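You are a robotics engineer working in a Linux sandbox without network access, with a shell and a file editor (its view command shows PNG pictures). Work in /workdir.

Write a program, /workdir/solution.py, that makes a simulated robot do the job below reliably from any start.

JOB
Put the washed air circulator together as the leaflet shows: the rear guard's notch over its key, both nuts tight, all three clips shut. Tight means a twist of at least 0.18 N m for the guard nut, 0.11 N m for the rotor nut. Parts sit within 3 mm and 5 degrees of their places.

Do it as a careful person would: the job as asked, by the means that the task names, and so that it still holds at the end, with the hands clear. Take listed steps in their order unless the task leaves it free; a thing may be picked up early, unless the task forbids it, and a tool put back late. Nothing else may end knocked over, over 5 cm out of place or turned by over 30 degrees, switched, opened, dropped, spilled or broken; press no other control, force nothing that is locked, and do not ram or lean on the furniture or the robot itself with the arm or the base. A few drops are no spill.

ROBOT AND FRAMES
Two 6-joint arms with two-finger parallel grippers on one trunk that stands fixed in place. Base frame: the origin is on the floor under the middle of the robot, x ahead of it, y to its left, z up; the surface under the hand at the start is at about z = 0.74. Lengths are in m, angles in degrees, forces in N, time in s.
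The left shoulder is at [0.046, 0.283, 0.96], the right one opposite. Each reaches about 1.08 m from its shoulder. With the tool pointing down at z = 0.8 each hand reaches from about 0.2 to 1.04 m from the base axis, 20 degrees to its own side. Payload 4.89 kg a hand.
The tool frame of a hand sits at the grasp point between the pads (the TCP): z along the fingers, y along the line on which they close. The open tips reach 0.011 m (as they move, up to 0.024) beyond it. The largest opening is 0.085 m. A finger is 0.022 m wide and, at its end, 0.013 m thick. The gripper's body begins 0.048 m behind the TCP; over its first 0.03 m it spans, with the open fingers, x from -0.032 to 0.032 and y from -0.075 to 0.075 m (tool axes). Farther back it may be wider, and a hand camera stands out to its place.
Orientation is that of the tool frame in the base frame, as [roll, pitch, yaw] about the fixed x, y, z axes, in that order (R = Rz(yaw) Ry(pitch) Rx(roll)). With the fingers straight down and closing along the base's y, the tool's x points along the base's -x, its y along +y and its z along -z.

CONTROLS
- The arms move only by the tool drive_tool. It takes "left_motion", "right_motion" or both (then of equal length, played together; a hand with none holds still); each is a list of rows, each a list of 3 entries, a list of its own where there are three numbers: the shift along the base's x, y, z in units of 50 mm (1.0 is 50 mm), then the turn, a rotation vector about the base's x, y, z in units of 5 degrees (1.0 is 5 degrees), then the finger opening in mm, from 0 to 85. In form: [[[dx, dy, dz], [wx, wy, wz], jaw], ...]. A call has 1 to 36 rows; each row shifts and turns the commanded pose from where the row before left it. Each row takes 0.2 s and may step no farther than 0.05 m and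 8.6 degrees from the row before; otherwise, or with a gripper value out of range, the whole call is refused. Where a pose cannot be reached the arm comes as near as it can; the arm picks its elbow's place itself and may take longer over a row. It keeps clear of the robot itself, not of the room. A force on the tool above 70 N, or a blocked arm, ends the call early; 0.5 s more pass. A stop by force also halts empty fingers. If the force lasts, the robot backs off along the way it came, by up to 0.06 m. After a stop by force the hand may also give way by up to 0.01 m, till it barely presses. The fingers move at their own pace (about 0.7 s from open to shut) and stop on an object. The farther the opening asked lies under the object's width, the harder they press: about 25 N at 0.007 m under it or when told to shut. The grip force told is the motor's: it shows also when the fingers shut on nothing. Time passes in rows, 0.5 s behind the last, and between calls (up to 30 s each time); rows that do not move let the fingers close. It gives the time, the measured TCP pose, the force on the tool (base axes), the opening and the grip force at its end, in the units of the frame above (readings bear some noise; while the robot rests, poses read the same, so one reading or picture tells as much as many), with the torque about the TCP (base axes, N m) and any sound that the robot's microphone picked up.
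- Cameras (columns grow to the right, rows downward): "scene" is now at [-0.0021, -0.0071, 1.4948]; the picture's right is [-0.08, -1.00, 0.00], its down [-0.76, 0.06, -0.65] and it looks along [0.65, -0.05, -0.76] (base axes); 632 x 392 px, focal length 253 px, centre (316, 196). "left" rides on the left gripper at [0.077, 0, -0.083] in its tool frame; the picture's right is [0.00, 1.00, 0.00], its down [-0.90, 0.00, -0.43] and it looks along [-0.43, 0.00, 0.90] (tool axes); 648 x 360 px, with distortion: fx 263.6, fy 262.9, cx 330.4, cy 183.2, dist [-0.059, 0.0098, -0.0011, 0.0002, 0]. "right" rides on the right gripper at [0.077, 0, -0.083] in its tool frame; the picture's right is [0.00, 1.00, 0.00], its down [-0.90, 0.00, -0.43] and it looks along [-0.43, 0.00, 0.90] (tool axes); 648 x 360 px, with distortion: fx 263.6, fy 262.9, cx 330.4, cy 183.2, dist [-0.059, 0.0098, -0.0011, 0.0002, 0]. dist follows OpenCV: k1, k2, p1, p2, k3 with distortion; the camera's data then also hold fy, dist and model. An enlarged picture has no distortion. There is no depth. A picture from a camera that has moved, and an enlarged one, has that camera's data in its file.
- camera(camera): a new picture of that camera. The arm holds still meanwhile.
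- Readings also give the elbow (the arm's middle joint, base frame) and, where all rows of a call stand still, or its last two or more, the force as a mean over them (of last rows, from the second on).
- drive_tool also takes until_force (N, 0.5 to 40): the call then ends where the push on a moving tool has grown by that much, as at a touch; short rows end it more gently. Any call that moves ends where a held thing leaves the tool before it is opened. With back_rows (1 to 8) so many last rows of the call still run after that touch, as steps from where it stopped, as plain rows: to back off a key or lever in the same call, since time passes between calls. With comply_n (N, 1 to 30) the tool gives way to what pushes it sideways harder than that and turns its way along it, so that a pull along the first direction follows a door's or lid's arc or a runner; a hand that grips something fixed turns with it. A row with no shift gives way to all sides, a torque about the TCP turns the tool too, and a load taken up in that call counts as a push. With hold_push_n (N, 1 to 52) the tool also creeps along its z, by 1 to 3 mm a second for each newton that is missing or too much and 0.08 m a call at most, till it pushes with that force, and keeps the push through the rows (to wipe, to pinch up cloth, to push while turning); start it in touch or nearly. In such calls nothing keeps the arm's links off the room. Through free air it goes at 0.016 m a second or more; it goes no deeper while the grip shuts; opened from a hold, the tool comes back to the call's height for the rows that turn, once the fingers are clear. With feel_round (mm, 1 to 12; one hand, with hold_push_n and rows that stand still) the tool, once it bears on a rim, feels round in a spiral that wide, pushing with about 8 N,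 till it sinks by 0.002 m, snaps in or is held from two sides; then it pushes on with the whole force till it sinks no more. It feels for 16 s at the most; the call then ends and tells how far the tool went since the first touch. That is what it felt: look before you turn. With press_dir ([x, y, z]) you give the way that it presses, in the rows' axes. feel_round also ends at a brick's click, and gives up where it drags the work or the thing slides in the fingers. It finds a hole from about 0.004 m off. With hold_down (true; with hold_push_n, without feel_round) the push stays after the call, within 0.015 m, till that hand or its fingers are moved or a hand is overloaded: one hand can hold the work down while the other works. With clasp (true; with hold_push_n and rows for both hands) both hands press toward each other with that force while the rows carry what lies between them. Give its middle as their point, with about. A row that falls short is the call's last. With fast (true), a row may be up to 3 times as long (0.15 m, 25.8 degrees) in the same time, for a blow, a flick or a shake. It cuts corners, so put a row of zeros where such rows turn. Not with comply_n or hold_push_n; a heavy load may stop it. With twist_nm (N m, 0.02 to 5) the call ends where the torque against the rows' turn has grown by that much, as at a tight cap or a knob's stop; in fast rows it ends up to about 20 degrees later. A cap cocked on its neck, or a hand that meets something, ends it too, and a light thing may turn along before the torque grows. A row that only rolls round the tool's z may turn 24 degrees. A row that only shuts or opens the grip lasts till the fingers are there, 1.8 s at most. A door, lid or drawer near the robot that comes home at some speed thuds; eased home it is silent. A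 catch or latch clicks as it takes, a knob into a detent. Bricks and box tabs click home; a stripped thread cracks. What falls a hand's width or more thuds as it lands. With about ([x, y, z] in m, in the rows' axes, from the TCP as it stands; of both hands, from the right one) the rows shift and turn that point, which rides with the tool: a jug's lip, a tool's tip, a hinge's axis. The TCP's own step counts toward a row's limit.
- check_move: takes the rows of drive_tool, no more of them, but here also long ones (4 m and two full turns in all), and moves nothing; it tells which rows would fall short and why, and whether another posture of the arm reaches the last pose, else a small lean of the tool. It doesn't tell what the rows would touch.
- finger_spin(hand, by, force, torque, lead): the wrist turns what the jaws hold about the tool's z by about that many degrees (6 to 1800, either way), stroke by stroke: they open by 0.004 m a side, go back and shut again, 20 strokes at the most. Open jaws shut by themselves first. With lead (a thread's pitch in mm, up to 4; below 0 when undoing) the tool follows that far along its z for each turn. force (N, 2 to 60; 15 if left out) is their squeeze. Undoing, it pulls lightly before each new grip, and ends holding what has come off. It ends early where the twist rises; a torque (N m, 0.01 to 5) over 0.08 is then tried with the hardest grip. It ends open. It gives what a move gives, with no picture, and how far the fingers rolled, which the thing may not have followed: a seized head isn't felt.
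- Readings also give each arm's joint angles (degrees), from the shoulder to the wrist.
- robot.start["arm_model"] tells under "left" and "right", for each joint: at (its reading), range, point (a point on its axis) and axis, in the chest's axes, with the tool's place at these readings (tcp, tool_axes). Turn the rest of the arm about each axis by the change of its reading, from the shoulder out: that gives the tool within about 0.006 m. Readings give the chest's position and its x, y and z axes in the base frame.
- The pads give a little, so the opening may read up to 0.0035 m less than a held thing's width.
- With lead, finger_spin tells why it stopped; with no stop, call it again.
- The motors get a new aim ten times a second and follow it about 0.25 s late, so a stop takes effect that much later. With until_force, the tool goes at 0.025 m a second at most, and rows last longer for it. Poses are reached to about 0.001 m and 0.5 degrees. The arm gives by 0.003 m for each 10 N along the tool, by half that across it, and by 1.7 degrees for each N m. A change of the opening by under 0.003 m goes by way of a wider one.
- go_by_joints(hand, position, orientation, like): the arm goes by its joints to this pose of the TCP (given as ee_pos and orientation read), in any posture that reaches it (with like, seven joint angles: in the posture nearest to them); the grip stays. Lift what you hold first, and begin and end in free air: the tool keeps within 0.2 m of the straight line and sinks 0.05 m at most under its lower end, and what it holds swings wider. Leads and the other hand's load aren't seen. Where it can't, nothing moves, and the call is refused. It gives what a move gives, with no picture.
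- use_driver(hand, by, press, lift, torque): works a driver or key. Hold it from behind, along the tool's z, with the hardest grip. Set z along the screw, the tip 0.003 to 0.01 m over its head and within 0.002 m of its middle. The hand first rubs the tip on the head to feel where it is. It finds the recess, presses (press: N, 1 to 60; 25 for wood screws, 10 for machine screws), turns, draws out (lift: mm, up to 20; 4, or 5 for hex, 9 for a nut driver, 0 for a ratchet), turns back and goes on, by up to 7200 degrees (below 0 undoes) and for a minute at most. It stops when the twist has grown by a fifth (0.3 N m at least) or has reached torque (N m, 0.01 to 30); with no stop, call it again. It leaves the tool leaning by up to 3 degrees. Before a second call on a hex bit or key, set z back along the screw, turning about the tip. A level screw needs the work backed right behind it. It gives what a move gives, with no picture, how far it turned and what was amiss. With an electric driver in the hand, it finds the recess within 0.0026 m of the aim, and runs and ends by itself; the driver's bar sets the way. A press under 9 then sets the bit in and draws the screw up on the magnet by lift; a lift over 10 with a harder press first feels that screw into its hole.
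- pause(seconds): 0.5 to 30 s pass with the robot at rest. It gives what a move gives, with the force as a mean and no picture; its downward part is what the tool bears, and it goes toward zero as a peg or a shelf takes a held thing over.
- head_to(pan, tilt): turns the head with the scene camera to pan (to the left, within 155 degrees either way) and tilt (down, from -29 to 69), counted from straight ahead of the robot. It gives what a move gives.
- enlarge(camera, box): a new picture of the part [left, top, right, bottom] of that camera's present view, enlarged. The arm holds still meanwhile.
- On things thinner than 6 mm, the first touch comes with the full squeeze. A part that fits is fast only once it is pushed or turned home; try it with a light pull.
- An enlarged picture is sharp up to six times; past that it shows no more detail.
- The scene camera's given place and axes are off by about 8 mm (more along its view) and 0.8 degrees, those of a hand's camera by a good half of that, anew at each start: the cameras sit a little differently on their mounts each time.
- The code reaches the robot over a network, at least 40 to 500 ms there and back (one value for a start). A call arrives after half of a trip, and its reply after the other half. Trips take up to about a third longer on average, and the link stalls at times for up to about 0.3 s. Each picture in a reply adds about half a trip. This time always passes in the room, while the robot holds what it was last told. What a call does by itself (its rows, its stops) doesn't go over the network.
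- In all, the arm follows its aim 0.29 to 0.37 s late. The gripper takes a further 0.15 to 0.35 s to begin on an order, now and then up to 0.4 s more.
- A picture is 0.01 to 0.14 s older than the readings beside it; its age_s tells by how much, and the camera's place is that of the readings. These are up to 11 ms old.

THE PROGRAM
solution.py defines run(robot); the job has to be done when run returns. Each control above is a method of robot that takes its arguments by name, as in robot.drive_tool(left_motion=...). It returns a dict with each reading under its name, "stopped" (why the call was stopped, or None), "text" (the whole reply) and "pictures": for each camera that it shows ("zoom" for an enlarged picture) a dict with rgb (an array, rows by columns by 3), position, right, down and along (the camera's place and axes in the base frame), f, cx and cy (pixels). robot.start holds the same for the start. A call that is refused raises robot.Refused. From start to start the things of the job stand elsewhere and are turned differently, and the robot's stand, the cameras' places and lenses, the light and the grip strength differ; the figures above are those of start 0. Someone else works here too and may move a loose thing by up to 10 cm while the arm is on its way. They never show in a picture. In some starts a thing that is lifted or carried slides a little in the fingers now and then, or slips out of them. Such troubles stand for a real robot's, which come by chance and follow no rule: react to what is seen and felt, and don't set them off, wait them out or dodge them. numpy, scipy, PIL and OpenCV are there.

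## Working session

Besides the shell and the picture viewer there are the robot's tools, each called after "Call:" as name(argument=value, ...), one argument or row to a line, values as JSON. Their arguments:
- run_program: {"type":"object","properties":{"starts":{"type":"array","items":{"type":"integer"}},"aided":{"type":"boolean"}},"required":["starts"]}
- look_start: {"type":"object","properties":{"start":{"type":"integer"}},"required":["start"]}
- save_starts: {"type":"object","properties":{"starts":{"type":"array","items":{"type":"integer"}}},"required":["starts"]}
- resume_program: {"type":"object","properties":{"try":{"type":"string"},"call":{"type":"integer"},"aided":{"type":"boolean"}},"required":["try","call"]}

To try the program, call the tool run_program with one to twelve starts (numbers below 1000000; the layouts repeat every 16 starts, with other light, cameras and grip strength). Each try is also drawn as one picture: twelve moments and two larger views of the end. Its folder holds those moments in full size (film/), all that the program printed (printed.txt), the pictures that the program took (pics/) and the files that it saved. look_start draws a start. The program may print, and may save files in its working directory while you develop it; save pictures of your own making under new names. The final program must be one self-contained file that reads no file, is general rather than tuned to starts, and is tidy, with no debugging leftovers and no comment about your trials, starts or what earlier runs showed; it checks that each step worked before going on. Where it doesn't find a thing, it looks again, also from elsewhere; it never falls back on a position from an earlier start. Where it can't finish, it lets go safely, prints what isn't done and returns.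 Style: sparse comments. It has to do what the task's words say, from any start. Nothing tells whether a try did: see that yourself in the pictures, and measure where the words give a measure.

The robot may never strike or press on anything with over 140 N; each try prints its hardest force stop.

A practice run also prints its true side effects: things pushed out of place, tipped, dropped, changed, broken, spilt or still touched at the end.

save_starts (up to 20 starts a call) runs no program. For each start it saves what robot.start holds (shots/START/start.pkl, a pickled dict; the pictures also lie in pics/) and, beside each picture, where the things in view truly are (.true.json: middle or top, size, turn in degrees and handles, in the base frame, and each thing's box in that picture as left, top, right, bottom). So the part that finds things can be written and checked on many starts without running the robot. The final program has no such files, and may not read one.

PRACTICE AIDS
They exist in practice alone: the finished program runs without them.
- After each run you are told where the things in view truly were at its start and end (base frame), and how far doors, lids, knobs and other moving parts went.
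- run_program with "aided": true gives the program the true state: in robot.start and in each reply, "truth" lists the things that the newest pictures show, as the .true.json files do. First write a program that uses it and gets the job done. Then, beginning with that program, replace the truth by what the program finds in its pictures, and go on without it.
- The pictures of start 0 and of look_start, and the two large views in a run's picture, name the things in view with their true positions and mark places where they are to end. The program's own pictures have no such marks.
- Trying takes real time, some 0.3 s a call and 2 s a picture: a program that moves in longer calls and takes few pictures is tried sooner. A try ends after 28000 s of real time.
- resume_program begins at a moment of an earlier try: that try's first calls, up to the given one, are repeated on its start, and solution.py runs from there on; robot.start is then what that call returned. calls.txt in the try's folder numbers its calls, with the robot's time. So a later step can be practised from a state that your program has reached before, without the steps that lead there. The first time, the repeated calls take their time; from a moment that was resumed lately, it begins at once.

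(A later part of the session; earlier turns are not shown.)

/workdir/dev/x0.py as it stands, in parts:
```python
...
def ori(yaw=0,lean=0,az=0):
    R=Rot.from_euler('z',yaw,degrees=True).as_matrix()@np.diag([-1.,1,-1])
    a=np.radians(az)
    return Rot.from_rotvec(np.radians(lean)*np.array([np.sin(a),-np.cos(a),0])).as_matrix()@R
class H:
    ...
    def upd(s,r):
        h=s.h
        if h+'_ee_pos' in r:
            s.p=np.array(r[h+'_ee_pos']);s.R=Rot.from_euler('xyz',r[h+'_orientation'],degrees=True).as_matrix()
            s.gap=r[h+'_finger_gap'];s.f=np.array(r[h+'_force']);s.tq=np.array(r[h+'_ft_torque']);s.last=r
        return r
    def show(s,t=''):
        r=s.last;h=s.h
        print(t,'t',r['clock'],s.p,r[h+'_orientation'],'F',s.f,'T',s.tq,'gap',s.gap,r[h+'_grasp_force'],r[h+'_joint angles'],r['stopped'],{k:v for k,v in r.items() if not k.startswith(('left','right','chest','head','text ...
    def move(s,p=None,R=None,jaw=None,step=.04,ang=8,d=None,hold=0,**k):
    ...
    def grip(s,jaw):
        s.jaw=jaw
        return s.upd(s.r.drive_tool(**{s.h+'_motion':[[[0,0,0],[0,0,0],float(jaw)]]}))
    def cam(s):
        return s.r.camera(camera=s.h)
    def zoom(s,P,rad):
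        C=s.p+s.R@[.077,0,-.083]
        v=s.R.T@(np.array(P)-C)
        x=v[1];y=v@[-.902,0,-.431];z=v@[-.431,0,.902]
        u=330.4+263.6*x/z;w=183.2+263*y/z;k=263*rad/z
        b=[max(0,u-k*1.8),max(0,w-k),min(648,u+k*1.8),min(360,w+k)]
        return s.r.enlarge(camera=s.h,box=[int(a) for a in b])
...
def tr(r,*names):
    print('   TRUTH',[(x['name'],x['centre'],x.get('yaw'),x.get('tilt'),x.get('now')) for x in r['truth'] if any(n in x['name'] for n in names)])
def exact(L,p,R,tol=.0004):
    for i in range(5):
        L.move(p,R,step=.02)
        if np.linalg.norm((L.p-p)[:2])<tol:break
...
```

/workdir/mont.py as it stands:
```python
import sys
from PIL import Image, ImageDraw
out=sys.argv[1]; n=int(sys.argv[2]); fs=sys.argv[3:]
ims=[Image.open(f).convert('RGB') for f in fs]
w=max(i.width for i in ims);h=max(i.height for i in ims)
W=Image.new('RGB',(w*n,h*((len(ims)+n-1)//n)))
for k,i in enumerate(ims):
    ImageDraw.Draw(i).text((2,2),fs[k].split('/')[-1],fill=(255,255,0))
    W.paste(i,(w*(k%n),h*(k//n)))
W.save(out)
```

View /workdir/pics/m.png

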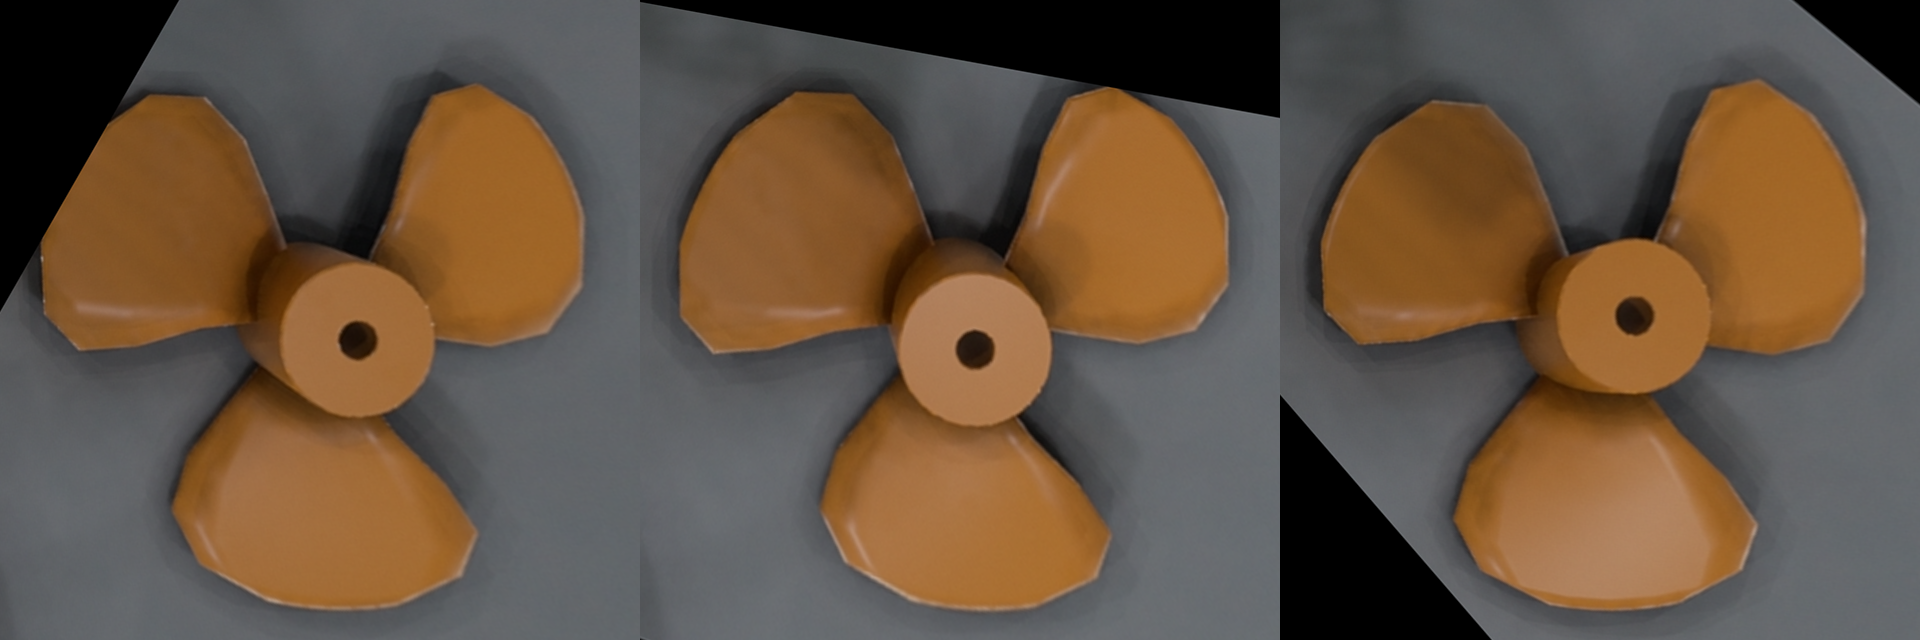

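```bash
cd /workdir; cat > dev/e7.py <<'E'
def run(robot):
    L=H(robot,'left');Rr=H(robot,'right');m=np.array([.6860,.0794,0])
    L.move([.7,.2,1.05],ori());L.move([.6,.45,1.05],ori())
    n=np.array([.8840,-.1041,0])
    Rr.move([.8,-.15,.95],jaw=50);Rr.move(n+[0,0,.82],ori());exact(Rr,n+[0,0,.795],ori());Rr.move(n+[0,0,.7825],step=.004,until_force=3);Rr.grip(0);Rr.show('grip')
    rel=Rr.p-n-[0,0,.74];rel[1]=0
    Rr.move([.84,-.1,.97],step=.02);Rr.move(m+rel+[0,0,.92],step=.02);Rr.show('over');tr(Rr.cam(),'rotor')
    if Rr.gap<.03:return
    exact(Rr,m+rel+[0,0,.914],ori());Rr.show()
    Rr.move(d=[0,0,-.05],step=.002,until_force=3);Rr.show('down');print(Rr.p[2]-rel[2]);tr(Rr.cam(),'rotor')
    if Rr.p[2]-rel[2]>.88:
        Rr.move(hold=2,hold_push_n=6,feel_round=3);Rr.show('feel');print(Rr.p[2]-rel[2])
        Rr.move(d=[0,0,-.05],step=.002,until_force=3);Rr.show('down');print(Rr.p[2]-rel[2]);tr(Rr.cam(),'rotor')
    Rr.grip(50);Rr.move(d=[0,0,.08]);tr(Rr.cam(),'rotor','motor');Rr.move([.55,-.3,1.05])
    n=np.array([.878,.025,0])
    L.move([.8,.2,.97],jaw=45);L.move(n+[-.02,0,.9]);L.zoom(n+[0,0,.75],.03);L.move(n+[0,0,.8]);exact(L,n+[0,0,.785],ori());L.move(n+[0,0,.770],step=.004,until_force=3);L.grip(0);L.show('grip')
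    rel=L.p-n-[0,0,.74];rel[1]=0
    L.move([.85,.03,.96],step=.02);L.move(m+rel+[0,0,.92],step=.02);L.show('over');tr(L.zoom(L.p-[0,0,.018],.025),'rotor')
    if L.gap<.02:return
    exact(L,m+rel+[0,0,.914],ori());L.show()
    L.move(d=[0,0,-.02],step=.002,until_force=3);L.show('down');print(L.p[2]-rel[2]);tr(L.cam(),'rotor')
    L.move(hold=4,hold_push_n=4);L.show('push');print(L.p[2]-rel[2])
    r=L.upd(robot.finger_spin(hand='left',by=720,lead=1.25,torque=.15));L.show('spin');tr(L.cam(),'rotor','motor')
E
cat dev/x0.py dev/e7.py > solution.py
```

```text
(no output)
```

Call:
resume_program(
  try="runs/012_start3",
  call=80,
  aided=true,
)

```text
start 3: the program ran to its end; ended at 424 s after 46 calls; force stops 0; side effects: none; picture: runs/013_start3/film.png
truly, at the start (base frame, m): circulator motor middle [0.687, 0.079, 0.824], turned 90.0 degrees; rear wire guard middle [0.757, 0.38, 0.761], turned 93.0 degrees; rotor middle [0.981, -0.214, 0.754], turned 169.0 degrees; front wire guard middle [0.711, -0.22, 0.769], turned -151.0 degrees; guard nut middle [0.998, 0.23, 0.748], turned -65.0 degrees; rotor nut middle [0.878, 0.025, 0.751], turned 46.0 degrees; left guard clip middle [0.718, 0.285, 0.777], turned to -0.0 degrees (shut 90.0, open 0.0); right guard clip middle [0.707, 0.471, 0.777], turned to -0.0 degrees (shut 90.0, open 0.0)
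truly, at the end (base frame, m): circulator motor middle [0.686, 0.079, 0.824], turned 87.0 degrees; rear wire guard middle [0.677, 0.081, 0.866], turned 85.0 degrees; rotor middle [0.684, 0.076, 0.882], turned 180.0 degrees; front wire guard middle [0.711, -0.22, 0.769], turned -151.0 degrees; guard nut middle [0.686, 0.079, 0.856], turned -81.0 degrees; rotor nut middle [0.686, 0.079, 0.912], turned 45.0 degrees; lower guard clip middle [0.793, 0.07, 0.882], turned to -0.0 degrees (shut 90.0, open 0.0); left guard clip middle [0.624, -0.008, 0.882], turned to -0.0 degrees (shut 90.0, open 0.0); right guard clip middle [0.642, 0.178, 0.882], turned to -0.0 degrees (shut 90.0, open 0.0)
truly, parts that move: left guard clip turns from 90 (shut) to 0 (open) degrees: -0 at the start, -0 to -0 on the way, -0 at the end; right guard clip turns from 90 (shut) to 0 (open) degrees: -0 at the start, -0 to -0 on the way, -0 at the end; lower guard clip turns from 90 (shut) to 0 (open) degrees: -0 at the start, -0 to -0 on the way, -0 at the end
.8  0.2] T [-0.03  0.05  0.03] gap 0.0333 20.2 [29.0, 47.2, 0.0, 57.1, 104.1, 90.3, 29.0] stopped in row 3 (right hand): it sank and bears again, or is held from two sides; the commanded pose is now the measured one {'the right tool went since the first touch': [0.0014, 0.0006, -0.0003]}
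0.8677
down t 339.1 [0.6872 0.0797 0.9098] [-179.7, 0.1, -180.0] F [ 0.3 -1.5  0.9] T [ 0.02 -0.01  0.06] gap 0.0333 20.1 [29.0, 47.1, 0.0, 57.2, 104.2, 90.3, 29.0] stopped in row 3 (right hand): the force on the tool changed by as much as was asked; the commanded pose now lies on the row's line, as far along as the tool got {}
0.8677
   TRUTH [('rotor', [0.684, 0.076, 0.882], 180.0, 0, None), ('rotor nut', [0.878, 0.025, 0.751], 46.0, 0, None)]
   TRUTH [('circulator motor', [0.686, 0.079, 0.824], 87.0, 0, None), ('rotor', [0.684, 0.076, 0.882], 180.0, 0, None), ('rotor nut', [0.878, 0.025, 0.751], 46.0, 0, None)]
grip t 359.4 [0.8769 0.0254 0.7703] [-179.7, 0.4, -179.8] F [-0.4 -0.7  0.5] T [ 0.01 -0.02  0.01] gap 0.0275 23.7 [17.2, 74.1, 0.0, 25.5, 100.0, 89.8, 17.4] None {}
over t 364.8 [0.6846 0.0797 0.9493] [-179.7, 0.4, -179.8] F [-0.1  0.2  0.7] T [-0.01  0.   -0.04] gap 0.0275 24.1 [17.7, 32.2, 0.0, 77.1, 109.7, 89.8, 17.9] None {}
   TRUTH [('rotor', [0.684, 0.076, 0.882], 180.0, 0, None), ('rotor nut', [0.686, 0.08, 0.93], 46.0, 0, None)]
 t 365.9 [0.6853 0.0794 0.9449] [179.8, -0.1, 179.7] F [ 0.4  0.4 -0.5] T [0.01 0.01 0.01] gap 0.0275 23.1 [17.8, 32.8, 0.0, 76.5, 109.1, 90.1, 17.5] None {}
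down t 368.2 [0.6852 0.0792 0.9341] [179.9, -0.1, 179.7] F [ 0.5 -0.2 -0.2] T [-0.03 -0.01  0.  ] gap 0.0275 23.7 [17.8, 33.3, 0.0, 77.4, 110.6, 90.0, 17.5] stopped in row 8 (left hand): the force on the tool changed by as much as was asked; the commanded pose now lies on the row's line, as far along as the tool got {}
0.9038
   TRUTH [('rotor', [0.684, 0.076, 0.882], 180.0, 0, None), ('rotor nut', [0.686, 0.079, 0.914], 46.0, 0, None)]
push t 370.1 [0.6852 0.0792 0.9341] [179.9, -0.1, 179.7] F [-1.1  1.3  4.5] T [-0.02  0.08  0.03] gap 0.0275 23.8 [17.8, 33.3, 0.0, 77.4, 110.6, 90.0, 17.5] None {}
0.9038
spin t 423.9 [0.6867 0.0789 0.9322] [179.6, -0.6, 180.0] F [-0.9  0.7  0.2] T [ 0.01 -0.02 -0.01] gap 0.0411 0.1 [17.8, 33.8, 0.0, 76.7, 109.9, 90.2, 17.8] None {'fingers rolled': 720.0, 'strokes': 6}
   TRUTH [('circulator motor', [0.686, 0.079, 0.824], 87.0, 0, None), ('rotor', [0.684, 0.076, 0.882], 180.0, 0, None), ('rotor nut', [0.686, 0.079, 0.912], 45.0, 0, None)]
```

```bash
cd /workdir; P=runs/013_start3/pics; python3 mont.py pics/m.png 3 $(ls $P/*.png | tail -9); tail -4 runs/013*/calls.txt; head -12 runs/013*/printed.txt | cut -c1-330
```

```text
123 368.3 s camera
124 370.1 s drive_tool
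125 423.9 s finger_spin
126 424.0 s camera
grip t 314.2 [ 0.884  -0.1044  0.7821] [-179.6, 0.0, -179.9] F [-0.5  0.  -0.7] T [-0.01  0.02  0.  ] gap 0.0352 24.1 [12.3, 67.6, 0.0, 36.8, 104.3, 90.4, 12.2] None {}
over t 320.2 [0.687  0.0798 0.9619] [-180.0, 0.1, -179.9] F [-0.9 -0.3 -0.9] T [ 0.    0.   -0.01] gap 0.0352 23.9 [28.9, 45.3, 0.0, 52.8, 98.1, 90.0, 28.9] None {}
   TRUTH [('rotor', [0.685, 0.077, 0.934], 170.0, 0, None), ('rotor nut', [0.878, 0.025, 0.751], 46.0, 0, None)]
 t 325.4 [0.6862 0.0793 0.9558] [-180.0, 0.0, -179.9] F [-0.5  0.8  0.4] T [ 0.    0.01 -0.01] gap 0.0352 23.5 [28.9, 45.3, 0.0, 53.6, 99.0, 90.0, 28.8] None {}
down t 327.4 [0.6864 0.0799 0.9483] [-179.9, 0.0, -179.9] F [ 0.2 -0.3  0.1] T [-0.05  0.02 -0.01] gap 0.0352 23.4 [29.0, 45.6, 0.0, 54.2, 99.8, 90.1, 28.9] stopped in row 7 (right hand): the force on the tool changed by as much as was asked; the commanded pose now lies on the row's line, as far along as the tool got {}
0.9062
   TRUTH [('rotor', [0.684, 0.077, 0.921], 170.0, 1, None), ('rotor nut', [0.878, 0.025, 0.751], 46.0, 0, None)]
feel t 337.9 [0.6873 0.0797 0.9098] [-179.7, 0.0, -180.0] F [-1.3 -1.8  0.2] T [-0.03  0.05  0.03] gap 0.0333 20.2 [29.0, 47.2, 0.0, 57.1, 104.1, 90.3, 29.0] stopped in row 3 (right hand): it sank and bears again, or is held from two sides; the commanded pose is now the measured one {'the right tool went since the first touch': 
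0.8677
down t 339.1 [0.6872 0.0797 0.9098] [-179.7, 0.1, -180.0] F [ 0.3 -1.5  0.9] T [ 0.02 -0.01  0.06] gap 0.0333 20.1 [29.0, 47.1, 0.0, 57.2, 104.2, 90.3, 29.0] stopped in row 3 (right hand): the force on the tool changed by as much as was asked; the commanded pose now lies on the row's line, as far along as the tool got {}
0.8677
   TRUTH [('rotor', [0.684, 0.076, 0.882], 180.0, 0, None), ('rotor nut', [0.878, 0.025, 0.751], 46.0, 0, None)]
```

View /workdir/pics/m.png

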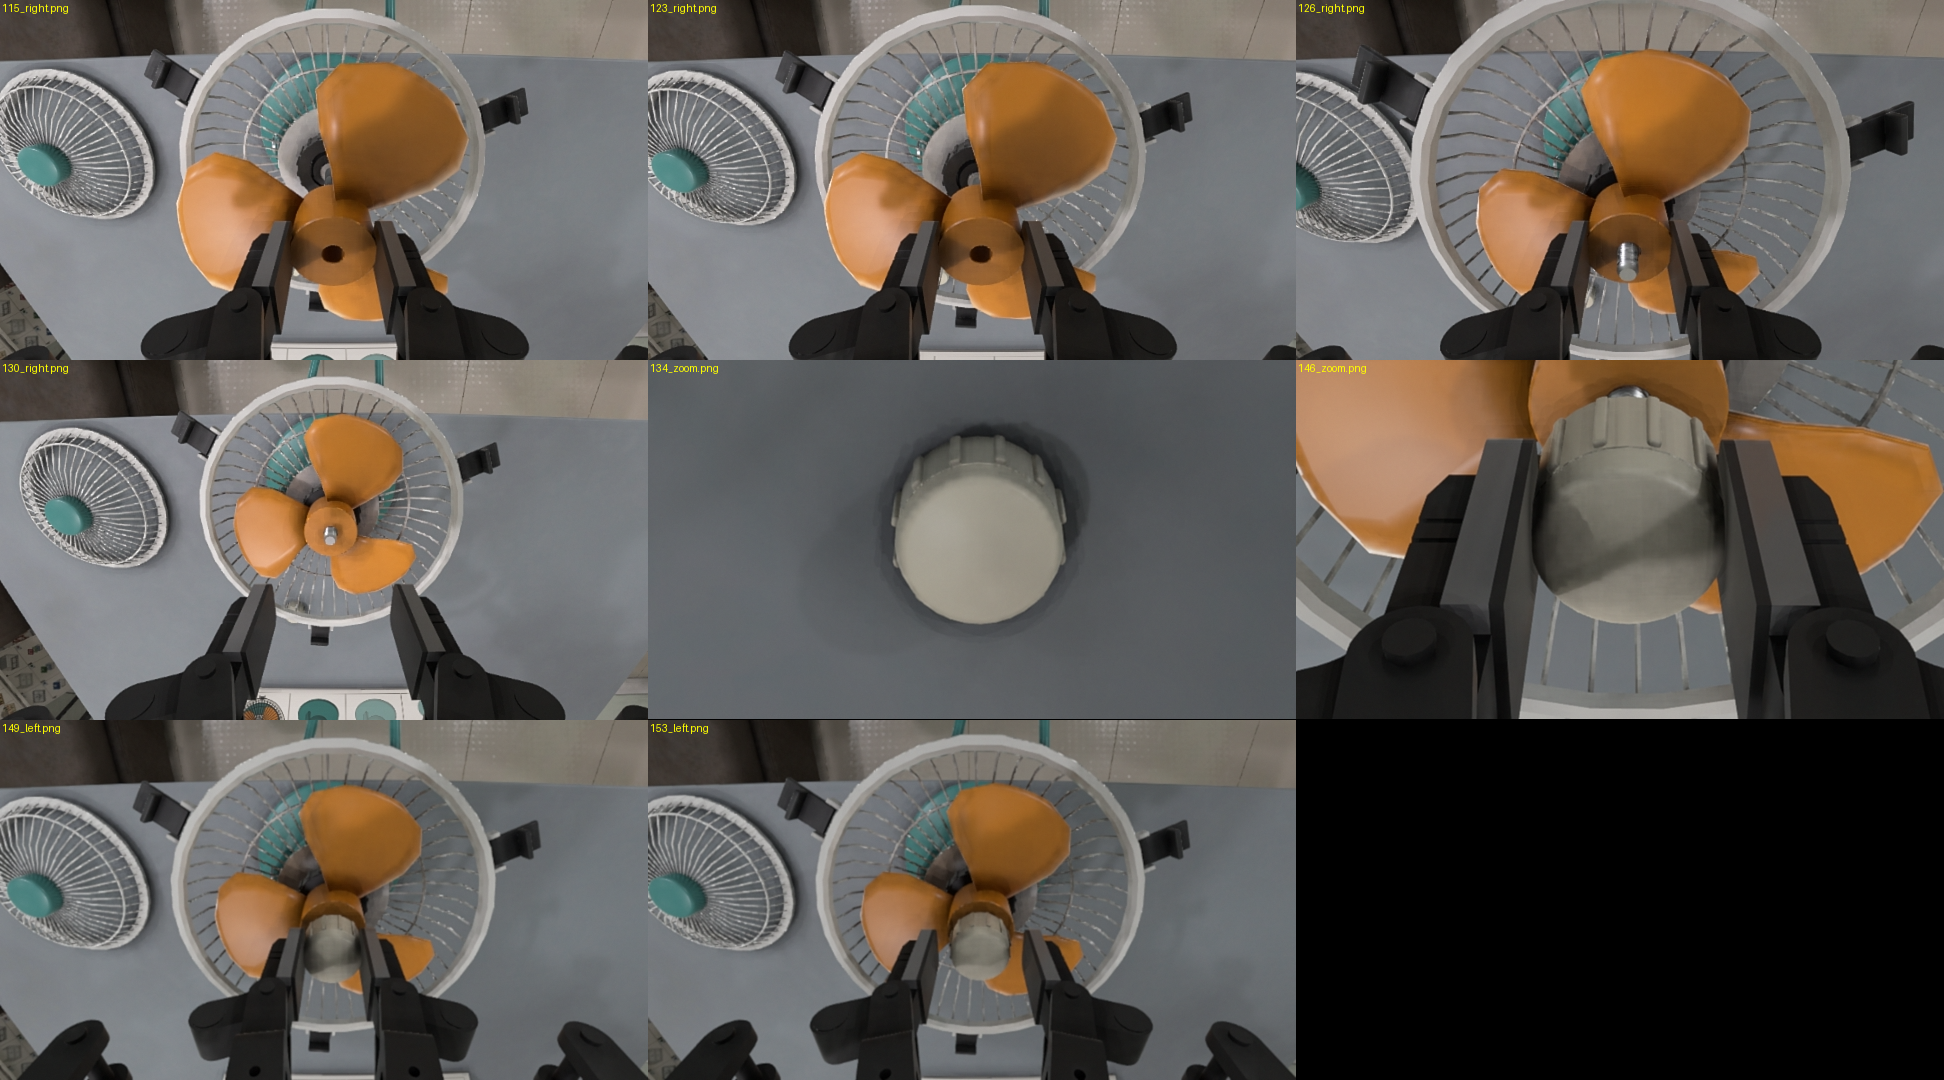

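```bash
cd /workdir; cat > dev/e8.py <<'E'
def run(robot):
    L=H(robot,'left');Rr=H(robot,'right');m=np.array([.6863,.0794,0])
    for i in range(4):
        r=L.upd(robot.finger_spin(hand='left',by=720,lead=1.0,torque=.16));L.show('spin');tr(L.cam(),'rotor','motor')
        if r['stopped']:break
    L.move(d=[0,0,.08]);L.cam()
    L.move([.6,.45,1.05],ori())
    n=np.array([.711,-.22,0])
    Rr.move(n+[0,0,.95],ori(),jaw=65);Rr.move(n+[0,0,.83]);exact(Rr,n+[0,0,.82],ori());Rr.move(n+[0,0,.809],step=.004,until_force=3);Rr.grip(0);Rr.show('grip')
    rel=Rr.p-n-[0,0,.74];rel[1]=0
    Rr.move(d=[0,0,.2],step=.02);Rr.move(m+rel+[0,0,.93],step=.02);Rr.show('over');tr(Rr.cam(),'front')
    if Rr.gap<.03:return
    exact(Rr,m+rel+[0,0,.9],ori());Rr.show();Rr.cam()
    Rr.move(d=[0,0,-.03],step=.002,until_force=3);Rr.show('down');print(Rr.p[2]-rel[2]);tr(Rr.cam(),'front')
    Rr.grip(65);Rr.move(d=[0,0,.08]);tr(Rr.cam(),'front','motor','clip');Rr.move([.55,-.3,1.05])
E
cat dev/x0.py dev/e8.py > solution.py
```

```text
(no output)
```

Call:
resume_program(
  try="runs/013_start3",
  call=125,
  aided=true,
)

```text
start 3: the program ran to its end; ended at 575 s after 24 calls; force stops 0; side effects: none; picture: runs/014_start3/film.png
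truly, at the start (base frame, m): circulator motor middle [0.687, 0.079, 0.824], turned 90.0 degrees; rear wire guard middle [0.757, 0.38, 0.761], turned 93.0 degrees; rotor middle [0.981, -0.214, 0.754], turned 169.0 degrees; front wire guard middle [0.711, -0.22, 0.769], turned -151.0 degrees; guard nut middle [0.998, 0.23, 0.748], turned -65.0 degrees; rotor nut middle [0.878, 0.025, 0.751], turned 46.0 degrees; left guard clip middle [0.718, 0.285, 0.777], turned to -0.0 degrees (shut 90.0, open 0.0); right guard clip middle [0.707, 0.471, 0.777], turned to -0.0 degrees (shut 90.0, open 0.0)
truly, at the end (base frame, m): circulator motor middle [0.686, 0.079, 0.824], turned 87.0 degrees; rear wire guard middle [0.677, 0.081, 0.866], turned 85.0 degrees; rotor middle [0.683, 0.076, 0.882], turned 180.0 degrees; front wire guard middle [0.686, 0.08, 0.91], turned -152.0 degrees; guard nut middle [0.686, 0.079, 0.856], turned -81.0 degrees; rotor nut middle [0.686, 0.079, 0.907], turned 52.0 degrees; right guard clip middle [0.642, 0.178, 0.882], turned to -0.0 degrees (shut 90.0, open 0.0); left guard clip middle [0.624, -0.008, 0.882], turned to -0.0 degrees (shut 90.0, open 0.0)
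truly, parts that move: left guard clip turns from 90 (shut) to 0 (open) degrees: -0 at the start, -0 to -0 on the way, -0 at the end; right guard clip turns from 90 (shut) to 0 (open) degrees: -0 at the start, -0 to -0 on the way, -0 at the end; lower guard clip turns from 90 (shut) to 0 (open) degrees: -0 at the start, -0 to -0 on the way, -0 at the end
spin t 481.2 [0.6864 0.0791 0.9314] [179.6, -0.2, -178.8] F [-0.5 -0.1  0.9] T [-0.02  0.01 -0.01] gap 0.0412 0.1 [17.8, 33.7, 0.0, 77.2, 110.5, 90.3, 19.0] None {'fingers rolled': 720.0, 'strokes': 6}
   TRUTH [('circulator motor', [0.686, 0.079, 0.824], 87.0, 0, None), ('rotor', [0.683, 0.076, 0.882], 180.0, 0, None), ('rotor nut', [0.686, 0.079, 0.909], 47.0, 0, None)]
spin t 542.9 [0.6863 0.0788 0.9293] [178.6, -0.4, -172.6] F [0.3 0.8 0. ] T [-0.02 -0.01  0.02] gap 0.0406 0.1 [18.1, 34.2, 0.0, 76.5, 109.7, 91.1, 25.5] the twist at the wrist rose to the torque asked for {'fingers rolled': 710.0, 'strokes': 7}
   TRUTH [('circulator motor', [0.686, 0.079, 0.824], 87.0, 0, None), ('rotor', [0.683, 0.076, 0.882], 180.0, 0, None), ('rotor nut', [0.686, 0.079, 0.907], 52.0, 0, None)]
grip t 555.8 [ 0.7118 -0.2195  0.809 ] [-179.9, -0.3, -180.0] F [-0.2 -0.3  1.2] T [-0.06  0.03  0.01] gap 0.0424 23.7 [5.8, 38.1, 0.0, 90.1, 127.9, 90.1, 5.8] None {}
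over t 562.8 [0.6879 0.08   0.9989] [179.8, -0.4, -180.0] F [ 1.1 -0.1 -0.1] T [0.   0.   0.01] gap 0.0424 23.9 [28.8, 45.0, 0.0, 47.8, 92.6, 89.6, 28.9] None {}
   TRUTH [('front wire guard', [0.686, 0.08, 0.959], -151.0, 0, None)]
 t 565.2 [0.6869 0.0795 0.9692] [179.7, 0.2, -180.0] F [ 0.2 -0.1 -1.2] T [ 0.    0.01 -0.02] gap 0.0424 23.7 [28.9, 44.9, 0.0, 52.4, 97.6, 89.8, 28.9] None {}
down t 568.6 [0.6867 0.0796 0.9503] [179.9, 0.2, 179.9] F [ 0.2 -0.1  0.4] T [-0.12  0.   -0.03] gap 0.0424 23.5 [28.9, 45.5, 0.0, 54.2, 99.9, 90.0, 29.0] stopped in row 13 (right hand): the force on the tool changed by as much as was asked; the commanded pose now lies on the row's line, as far along as the tool got {}
0.8813
   TRUTH [('front wire guard', [0.686, 0.08, 0.911], -152.0, 0, None)]
   TRUTH [('circulator motor', [0.686, 0.079, 0.824], 87.0, 0, None), ('front wire guard', [0.686, 0.08, 0.91], -152.0, 0, None), ('lower guard clip', [0.793, 0.07, 0.882], None, None, -0.0), ('left guard clip', [0.624, -0.008, 0.882], None, None, -0.0), ('right guard clip', [0.642, 0.178, 0.882], None, None, -0.0)]
```

```bash
cd /workdir; P=runs/014_start3/pics; python3 mont.py pics/m.png 3 $(ls $P/*.png | tail -6); tail -2 runs/014*/calls.txt; head -8 runs/014*/printed.txt | cut -c1-330
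```

```text
148 571.5 s camera
149 574.6 s drive_tool
spin t 481.2 [0.6864 0.0791 0.9314] [179.6, -0.2, -178.8] F [-0.5 -0.1  0.9] T [-0.02  0.01 -0.01] gap 0.0412 0.1 [17.8, 33.7, 0.0, 77.2, 110.5, 90.3, 19.0] None {'fingers rolled': 720.0, 'strokes': 6}
   TRUTH [('circulator motor', [0.686, 0.079, 0.824], 87.0, 0, None), ('rotor', [0.683, 0.076, 0.882], 180.0, 0, None), ('rotor nut', [0.686, 0.079, 0.909], 47.0, 0, None)]
spin t 542.9 [0.6863 0.0788 0.9293] [178.6, -0.4, -172.6] F [0.3 0.8 0. ] T [-0.02 -0.01  0.02] gap 0.0406 0.1 [18.1, 34.2, 0.0, 76.5, 109.7, 91.1, 25.5] the twist at the wrist rose to the torque asked for {'fingers rolled': 710.0, 'strokes': 7}
   TRUTH [('circulator motor', [0.686, 0.079, 0.824], 87.0, 0, None), ('rotor', [0.683, 0.076, 0.882], 180.0, 0, None), ('rotor nut', [0.686, 0.079, 0.907], 52.0, 0, None)]
grip t 555.8 [ 0.7118 -0.2195  0.809 ] [-179.9, -0.3, -180.0] F [-0.2 -0.3  1.2] T [-0.06  0.03  0.01] gap 0.0424 23.7 [5.8, 38.1, 0.0, 90.1, 127.9, 90.1, 5.8] None {}
over t 562.8 [0.6879 0.08   0.9989] [179.8, -0.4, -180.0] F [ 1.1 -0.1 -0.1] T [0.   0.   0.01] gap 0.0424 23.9 [28.8, 45.0, 0.0, 47.8, 92.6, 89.6, 28.9] None {}
   TRUTH [('front wire guard', [0.686, 0.08, 0.959], -151.0, 0, None)]
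 t 565.2 [0.6869 0.0795 0.9692] [179.7, 0.2, -180.0] F [ 0.2 -0.1 -1.2] T [ 0.    0.01 -0.02] gap 0.0424 23.7 [28.9, 44.9, 0.0, 52.4, 97.6, 89.8, 28.9] None {}
```

View /workdir/pics/m.png

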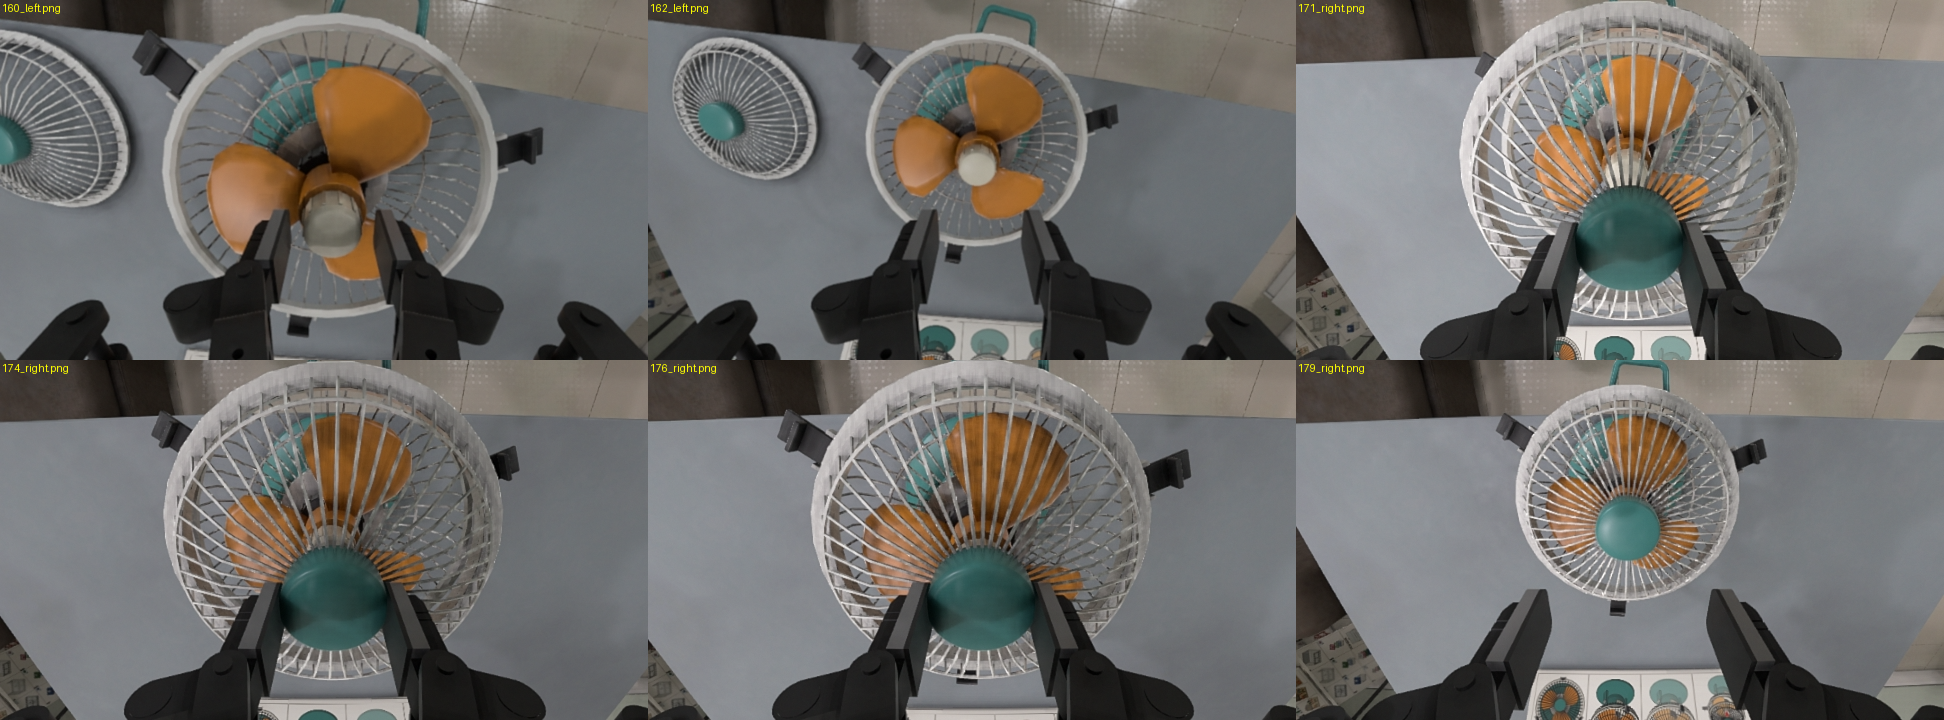

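```bash
cd /workdir; cat > dev/e9.py <<'E'
def run(robot):
    L=H(robot,'left');m=np.array([.6863,.0794,0])
    for a,yaw,jaw in ((-5,-5,14),(115,115,0)):
        e=np.array([np.cos(np.radians(a)),np.sin(np.radians(a)),0]);R=ori(yaw)
        P=m+e*.121+[0,0,.8765+.024]
        L.move(P+[0,0,.09],R,jaw=32);L.move(P+[0,0,.02]);L.cam();exact(L,P+[0,0,.02],R);L.move(P,step=.003,until_force=3);L.show('down')
        L.grip(jaw);L.show('grip');L.cam()
        for th in (20,40,55,70,80,90,100):
            t=np.radians(th)
            L.move(P+.019*(e*(np.cos(t)-1)+[0,0,np.sin(t)]),step=.003,hold=3);r=L.last
            print(th,'gap',L.gap,r['left_grasp_force'],'Fr %.1f Fz %.1f'%(np.dot(r['left_mean force'],e),r['left_mean force'][2]),{k:v for k,v in r.items() if not k.startswith(('left','right','chest','head','text','pict','truth','clock'))},[(x['name'][:5],x.get('now',x['centre'])) for x in r['truth'] if 'clip' in x['name'] or 'motor' in x['name']])
        L.cam();L.grip(32);L.move(d=[0,0,.08]);tr(L.cam(),'clip','motor','front')
E
cat dev/x0.py dev/e9.py > solution.py
```

```text
(no output)
```

Call:
resume_program(
  try="runs/014_start3",
  call=149,
  aided=true,
)

```text
start 3: the program ran to its end; ended at 630 s after 40 calls; force stops 0; side effects: none; picture: runs/015_start3/film.png
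truly, at the start (base frame, m): circulator motor middle [0.687, 0.079, 0.824], turned 90.0 degrees; rear wire guard middle [0.757, 0.38, 0.761], turned 93.0 degrees; rotor middle [0.981, -0.214, 0.754], turned 169.0 degrees; front wire guard middle [0.711, -0.22, 0.769], turned -151.0 degrees; guard nut middle [0.998, 0.23, 0.748], turned -65.0 degrees; rotor nut middle [0.878, 0.025, 0.751], turned 46.0 degrees; left guard clip middle [0.718, 0.285, 0.777], turned to -0.0 degrees (shut 90.0, open 0.0); right guard clip middle [0.707, 0.471, 0.777], turned to -0.0 degrees (shut 90.0, open 0.0)
truly, at the end (base frame, m): circulator motor middle [0.687, 0.08, 0.824], turned 87.0 degrees; rear wire guard middle [0.677, 0.082, 0.866], turned 84.0 degrees; rotor middle [0.684, 0.077, 0.882], turned 180.0 degrees; front wire guard middle [0.709, -0.217, 0.769], turned -154.0 degrees; guard nut middle [0.687, 0.08, 0.856], turned -81.0 degrees; rotor nut middle [0.687, 0.08, 0.907], turned 51.0 degrees; right guard clip middle [0.647, 0.168, 0.892], turned to 90.0 degrees (shut 90.0, open 0.0); lower guard clip middle [0.781, 0.072, 0.892], turned to 90.0 degrees (shut 90.0, open 0.0); left guard clip middle [0.624, -0.006, 0.882], turned to -0.0 degrees (shut 90.0, open 0.0)
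truly, parts that move: left guard clip turns from 90 (shut) to 0 (open) degrees: -0 at the start, -0 to -0 on the way, -0 at the end; right guard clip turns from 90 (shut) to 0 (open) degrees: -0 at the start, -0 to 90 on the way, 90 at the end; lower guard clip turns from 90 (shut) to 0 (open) degrees: -0 at the start, -0 to 90 on the way, 90 at the end
 0.0159 7.3 Fr -0.2 Fz -4.2 {'stopped': None} [('circu', [0.687, 0.079, 0.825]), ('lower', 76.6), ('right', -0.0), ('left ', -0.0)]
80 gap 0.0159 5.9 Fr -1.0 Fz -6.2 {'stopped': None, 'heard': 'click'} [('circu', [0.687, 0.079, 0.825]), ('lower', 89.5), ('right', -0.0), ('left ', -0.0)]
90 gap 0.0159 6.3 Fr 3.9 Fz -1.7 {'stopped': None} [('circu', [0.686, 0.079, 0.825]), ('lower', 90.0), ('right', -0.0), ('left ', -0.0)]
100 gap 0.0159 6.3 Fr 6.4 Fz 1.2 {'stopped': None} [('circu', [0.685, 0.079, 0.825]), ('lower', 90.0), ('right', -0.0), ('left ', -0.0)]
   TRUTH [('circulator motor', [0.686, 0.079, 0.824], 87.0, 0, None), ('front wire guard', [0.709, -0.217, 0.769], -154.0, 0, None), ('lower guard clip', [0.781, 0.071, 0.892], None, None, 90.0), ('left guard clip', [0.624, -0.008, 0.882], None, None, -0.0), ('right guard clip', [0.641, 0.178, 0.882], None, None, -0.0)]
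down t 611.0 [0.6356 0.1883 0.9008] [180.0, 0.1, -64.8] F [ 0.3 -0.1  0.2] T [0.02 0.01 0.01] gap 0.0326 0.1 [9.5, 23.9, 0.0, 97.7, 121.6, 90.1, 124.6] None {}
grip t 612.6 [0.6356 0.1894 0.9007] [-179.9, 0.2, -64.8] F [0.8 2.9 0.2] T [0.04 0.01 0.02] gap 0.016 23.8 [9.4, 23.9, 0.0, 97.8, 121.6, 90.2, 124.6] None {}
20 gap 0.016 23.5 Fr -2.3 Fz -8.4 {'stopped': None} [('circu', [0.686, 0.078, 0.825]), ('right', 0.2), ('lower', 90.0), ('left ', -0.0)]
40 gap 0.016 24.0 Fr -1.8 Fz -7.7 {'stopped': None} [('circu', [0.686, 0.08, 0.825]), ('right', 49.6), ('lower', 90.0), ('left ', -0.0)]
55 gap 0.016 23.6 Fr 1.9 Fz -4.5 {'stopped': None} [('circu', [0.686, 0.079, 0.825]), ('right', 52.8), ('lower', 90.0), ('left ', -0.0)]
70 gap 0.016 23.8 Fr 3.6 Fz -2.3 {'stopped': None} [('circu', [0.686, 0.08, 0.825]), ('right', 77.3), ('lower', 90.0), ('left ', -0.0)]
80 gap 0.016 24.2 Fr 3.3 Fz -2.8 {'stopped': None, 'heard': 'click'} [('circu', [0.686, 0.079, 0.825]), ('right', 89.6), ('lower', 90.0), ('left ', -0.0)]
90 gap 0.016 24.0 Fr 9.4 Fz 2.5 {'stopped': None} [('circu', [0.686, 0.078, 0.826]), ('right', 90.0), ('lower', 90.0), ('left ', -0.0)]
100 gap 0.016 23.7 Fr 17.5 Fz 11.8 {'stopped': None} [('circu', [0.687, 0.077, 0.827]), ('right', 90.0), ('lower', 90.0), ('left ', -0.0)]
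   TRUTH [('circulator motor', [0.687, 0.08, 0.824], 87.0, 0, None), ('front wire guard', [0.709, -0.217, 0.769], -154.0, 0, None), ('right guard clip', [0.647, 0.168, 0.892], None, None, 90.0), ('lower guard clip', [0.781, 0.072, 0.892], None, None, 90.0), ('left guard clip', [0.624, -0.006, 0.882], None, None, -0.0)]
```

```bash
cd /workdir; P=runs/015_start3/pics; python3 mont.py pics/m.png 4 $(ls $P/*.png | tail -8); head -12 runs/015*/printed.txt | cut -c1-330
```

```text
down t 578.5 [0.8074 0.0683 0.9009] [-180.0, 0.0, 175.1] F [ 0.4  0.2 -0.1] T [ 0.01 -0.03 -0.02] gap 0.0317 0.1 [15.8, 51.3, 0.0, 50.8, 102.2, 90.0, 10.9] None {}
grip t 580.1 [0.8073 0.0683 0.9009] [-179.9, 0.0, 175.0] F [-0.4 -0.1  0.6] T [ 0.03  0.02 -0.01] gap 0.0159 5.0 [15.8, 51.3, 0.0, 50.8, 102.2, 89.9, 10.8] None {}
20 gap 0.0159 6.8 Fr 2.4 Fz -1.1 {'stopped': None} [('circu', [0.686, 0.079, 0.824]), ('lower', 16.7), ('right', -0.0), ('left ', -0.0)]
40 gap 0.0159 6.6 Fr 1.9 Fz -0.7 {'stopped': None} [('circu', [0.686, 0.079, 0.824]), ('lower', 40.5), ('right', -0.0), ('left ', -0.0)]
55 gap 0.0159 6.2 Fr 0.9 Fz -1.1 {'stopped': None} [('circu', [0.686, 0.079, 0.824]), ('lower', 59.9), ('right', -0.0), ('left ', -0.0)]
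70 gap 0.0159 7.3 Fr -0.2 Fz -4.2 {'stopped': None} [('circu', [0.687, 0.079, 0.825]), ('lower', 76.6), ('right', -0.0), ('left ', -0.0)]
80 gap 0.0159 5.9 Fr -1.0 Fz -6.2 {'stopped': None, 'heard': 'click'} [('circu', [0.687, 0.079, 0.825]), ('lower', 89.5), ('right', -0.0), ('left ', -0.0)]
90 gap 0.0159 6.3 Fr 3.9 Fz -1.7 {'stopped': None} [('circu', [0.686, 0.079, 0.825]), ('lower', 90.0), ('right', -0.0), ('left ', -0.0)]
100 gap 0.0159 6.3 Fr 6.4 Fz 1.2 {'stopped': None} [('circu', [0.685, 0.079, 0.825]), ('lower', 90.0), ('right', -0.0), ('left ', -0.0)]
   TRUTH [('circulator motor', [0.686, 0.079, 0.824], 87.0, 0, None), ('front wire guard', [0.709, -0.217, 0.769], -154.0, 0, None), ('lower guard clip', [0.781, 0.071, 0.892], None, None, 90.0), ('left guard clip', [0.624, -0.008, 0.882], None, None, -0.0), ('right guard clip', [0.641, 0.178, 0.882], None, None, -0.0)]
down t 611.0 [0.6356 0.1883 0.9008] [180.0, 0.1, -64.8] F [ 0.3 -0.1  0.2] T [0.02 0.01 0.01] gap 0.0326 0.1 [9.5, 23.9, 0.0, 97.7, 121.6, 90.1, 124.6] None {}
grip t 612.6 [0.6356 0.1894 0.9007] [-179.9, 0.2, -64.8] F [0.8 2.9 0.2] T [0.04 0.01 0.02] gap 0.016 23.8 [9.4, 23.9, 0.0, 97.8, 121.6, 90.2, 124.6] None {}
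```

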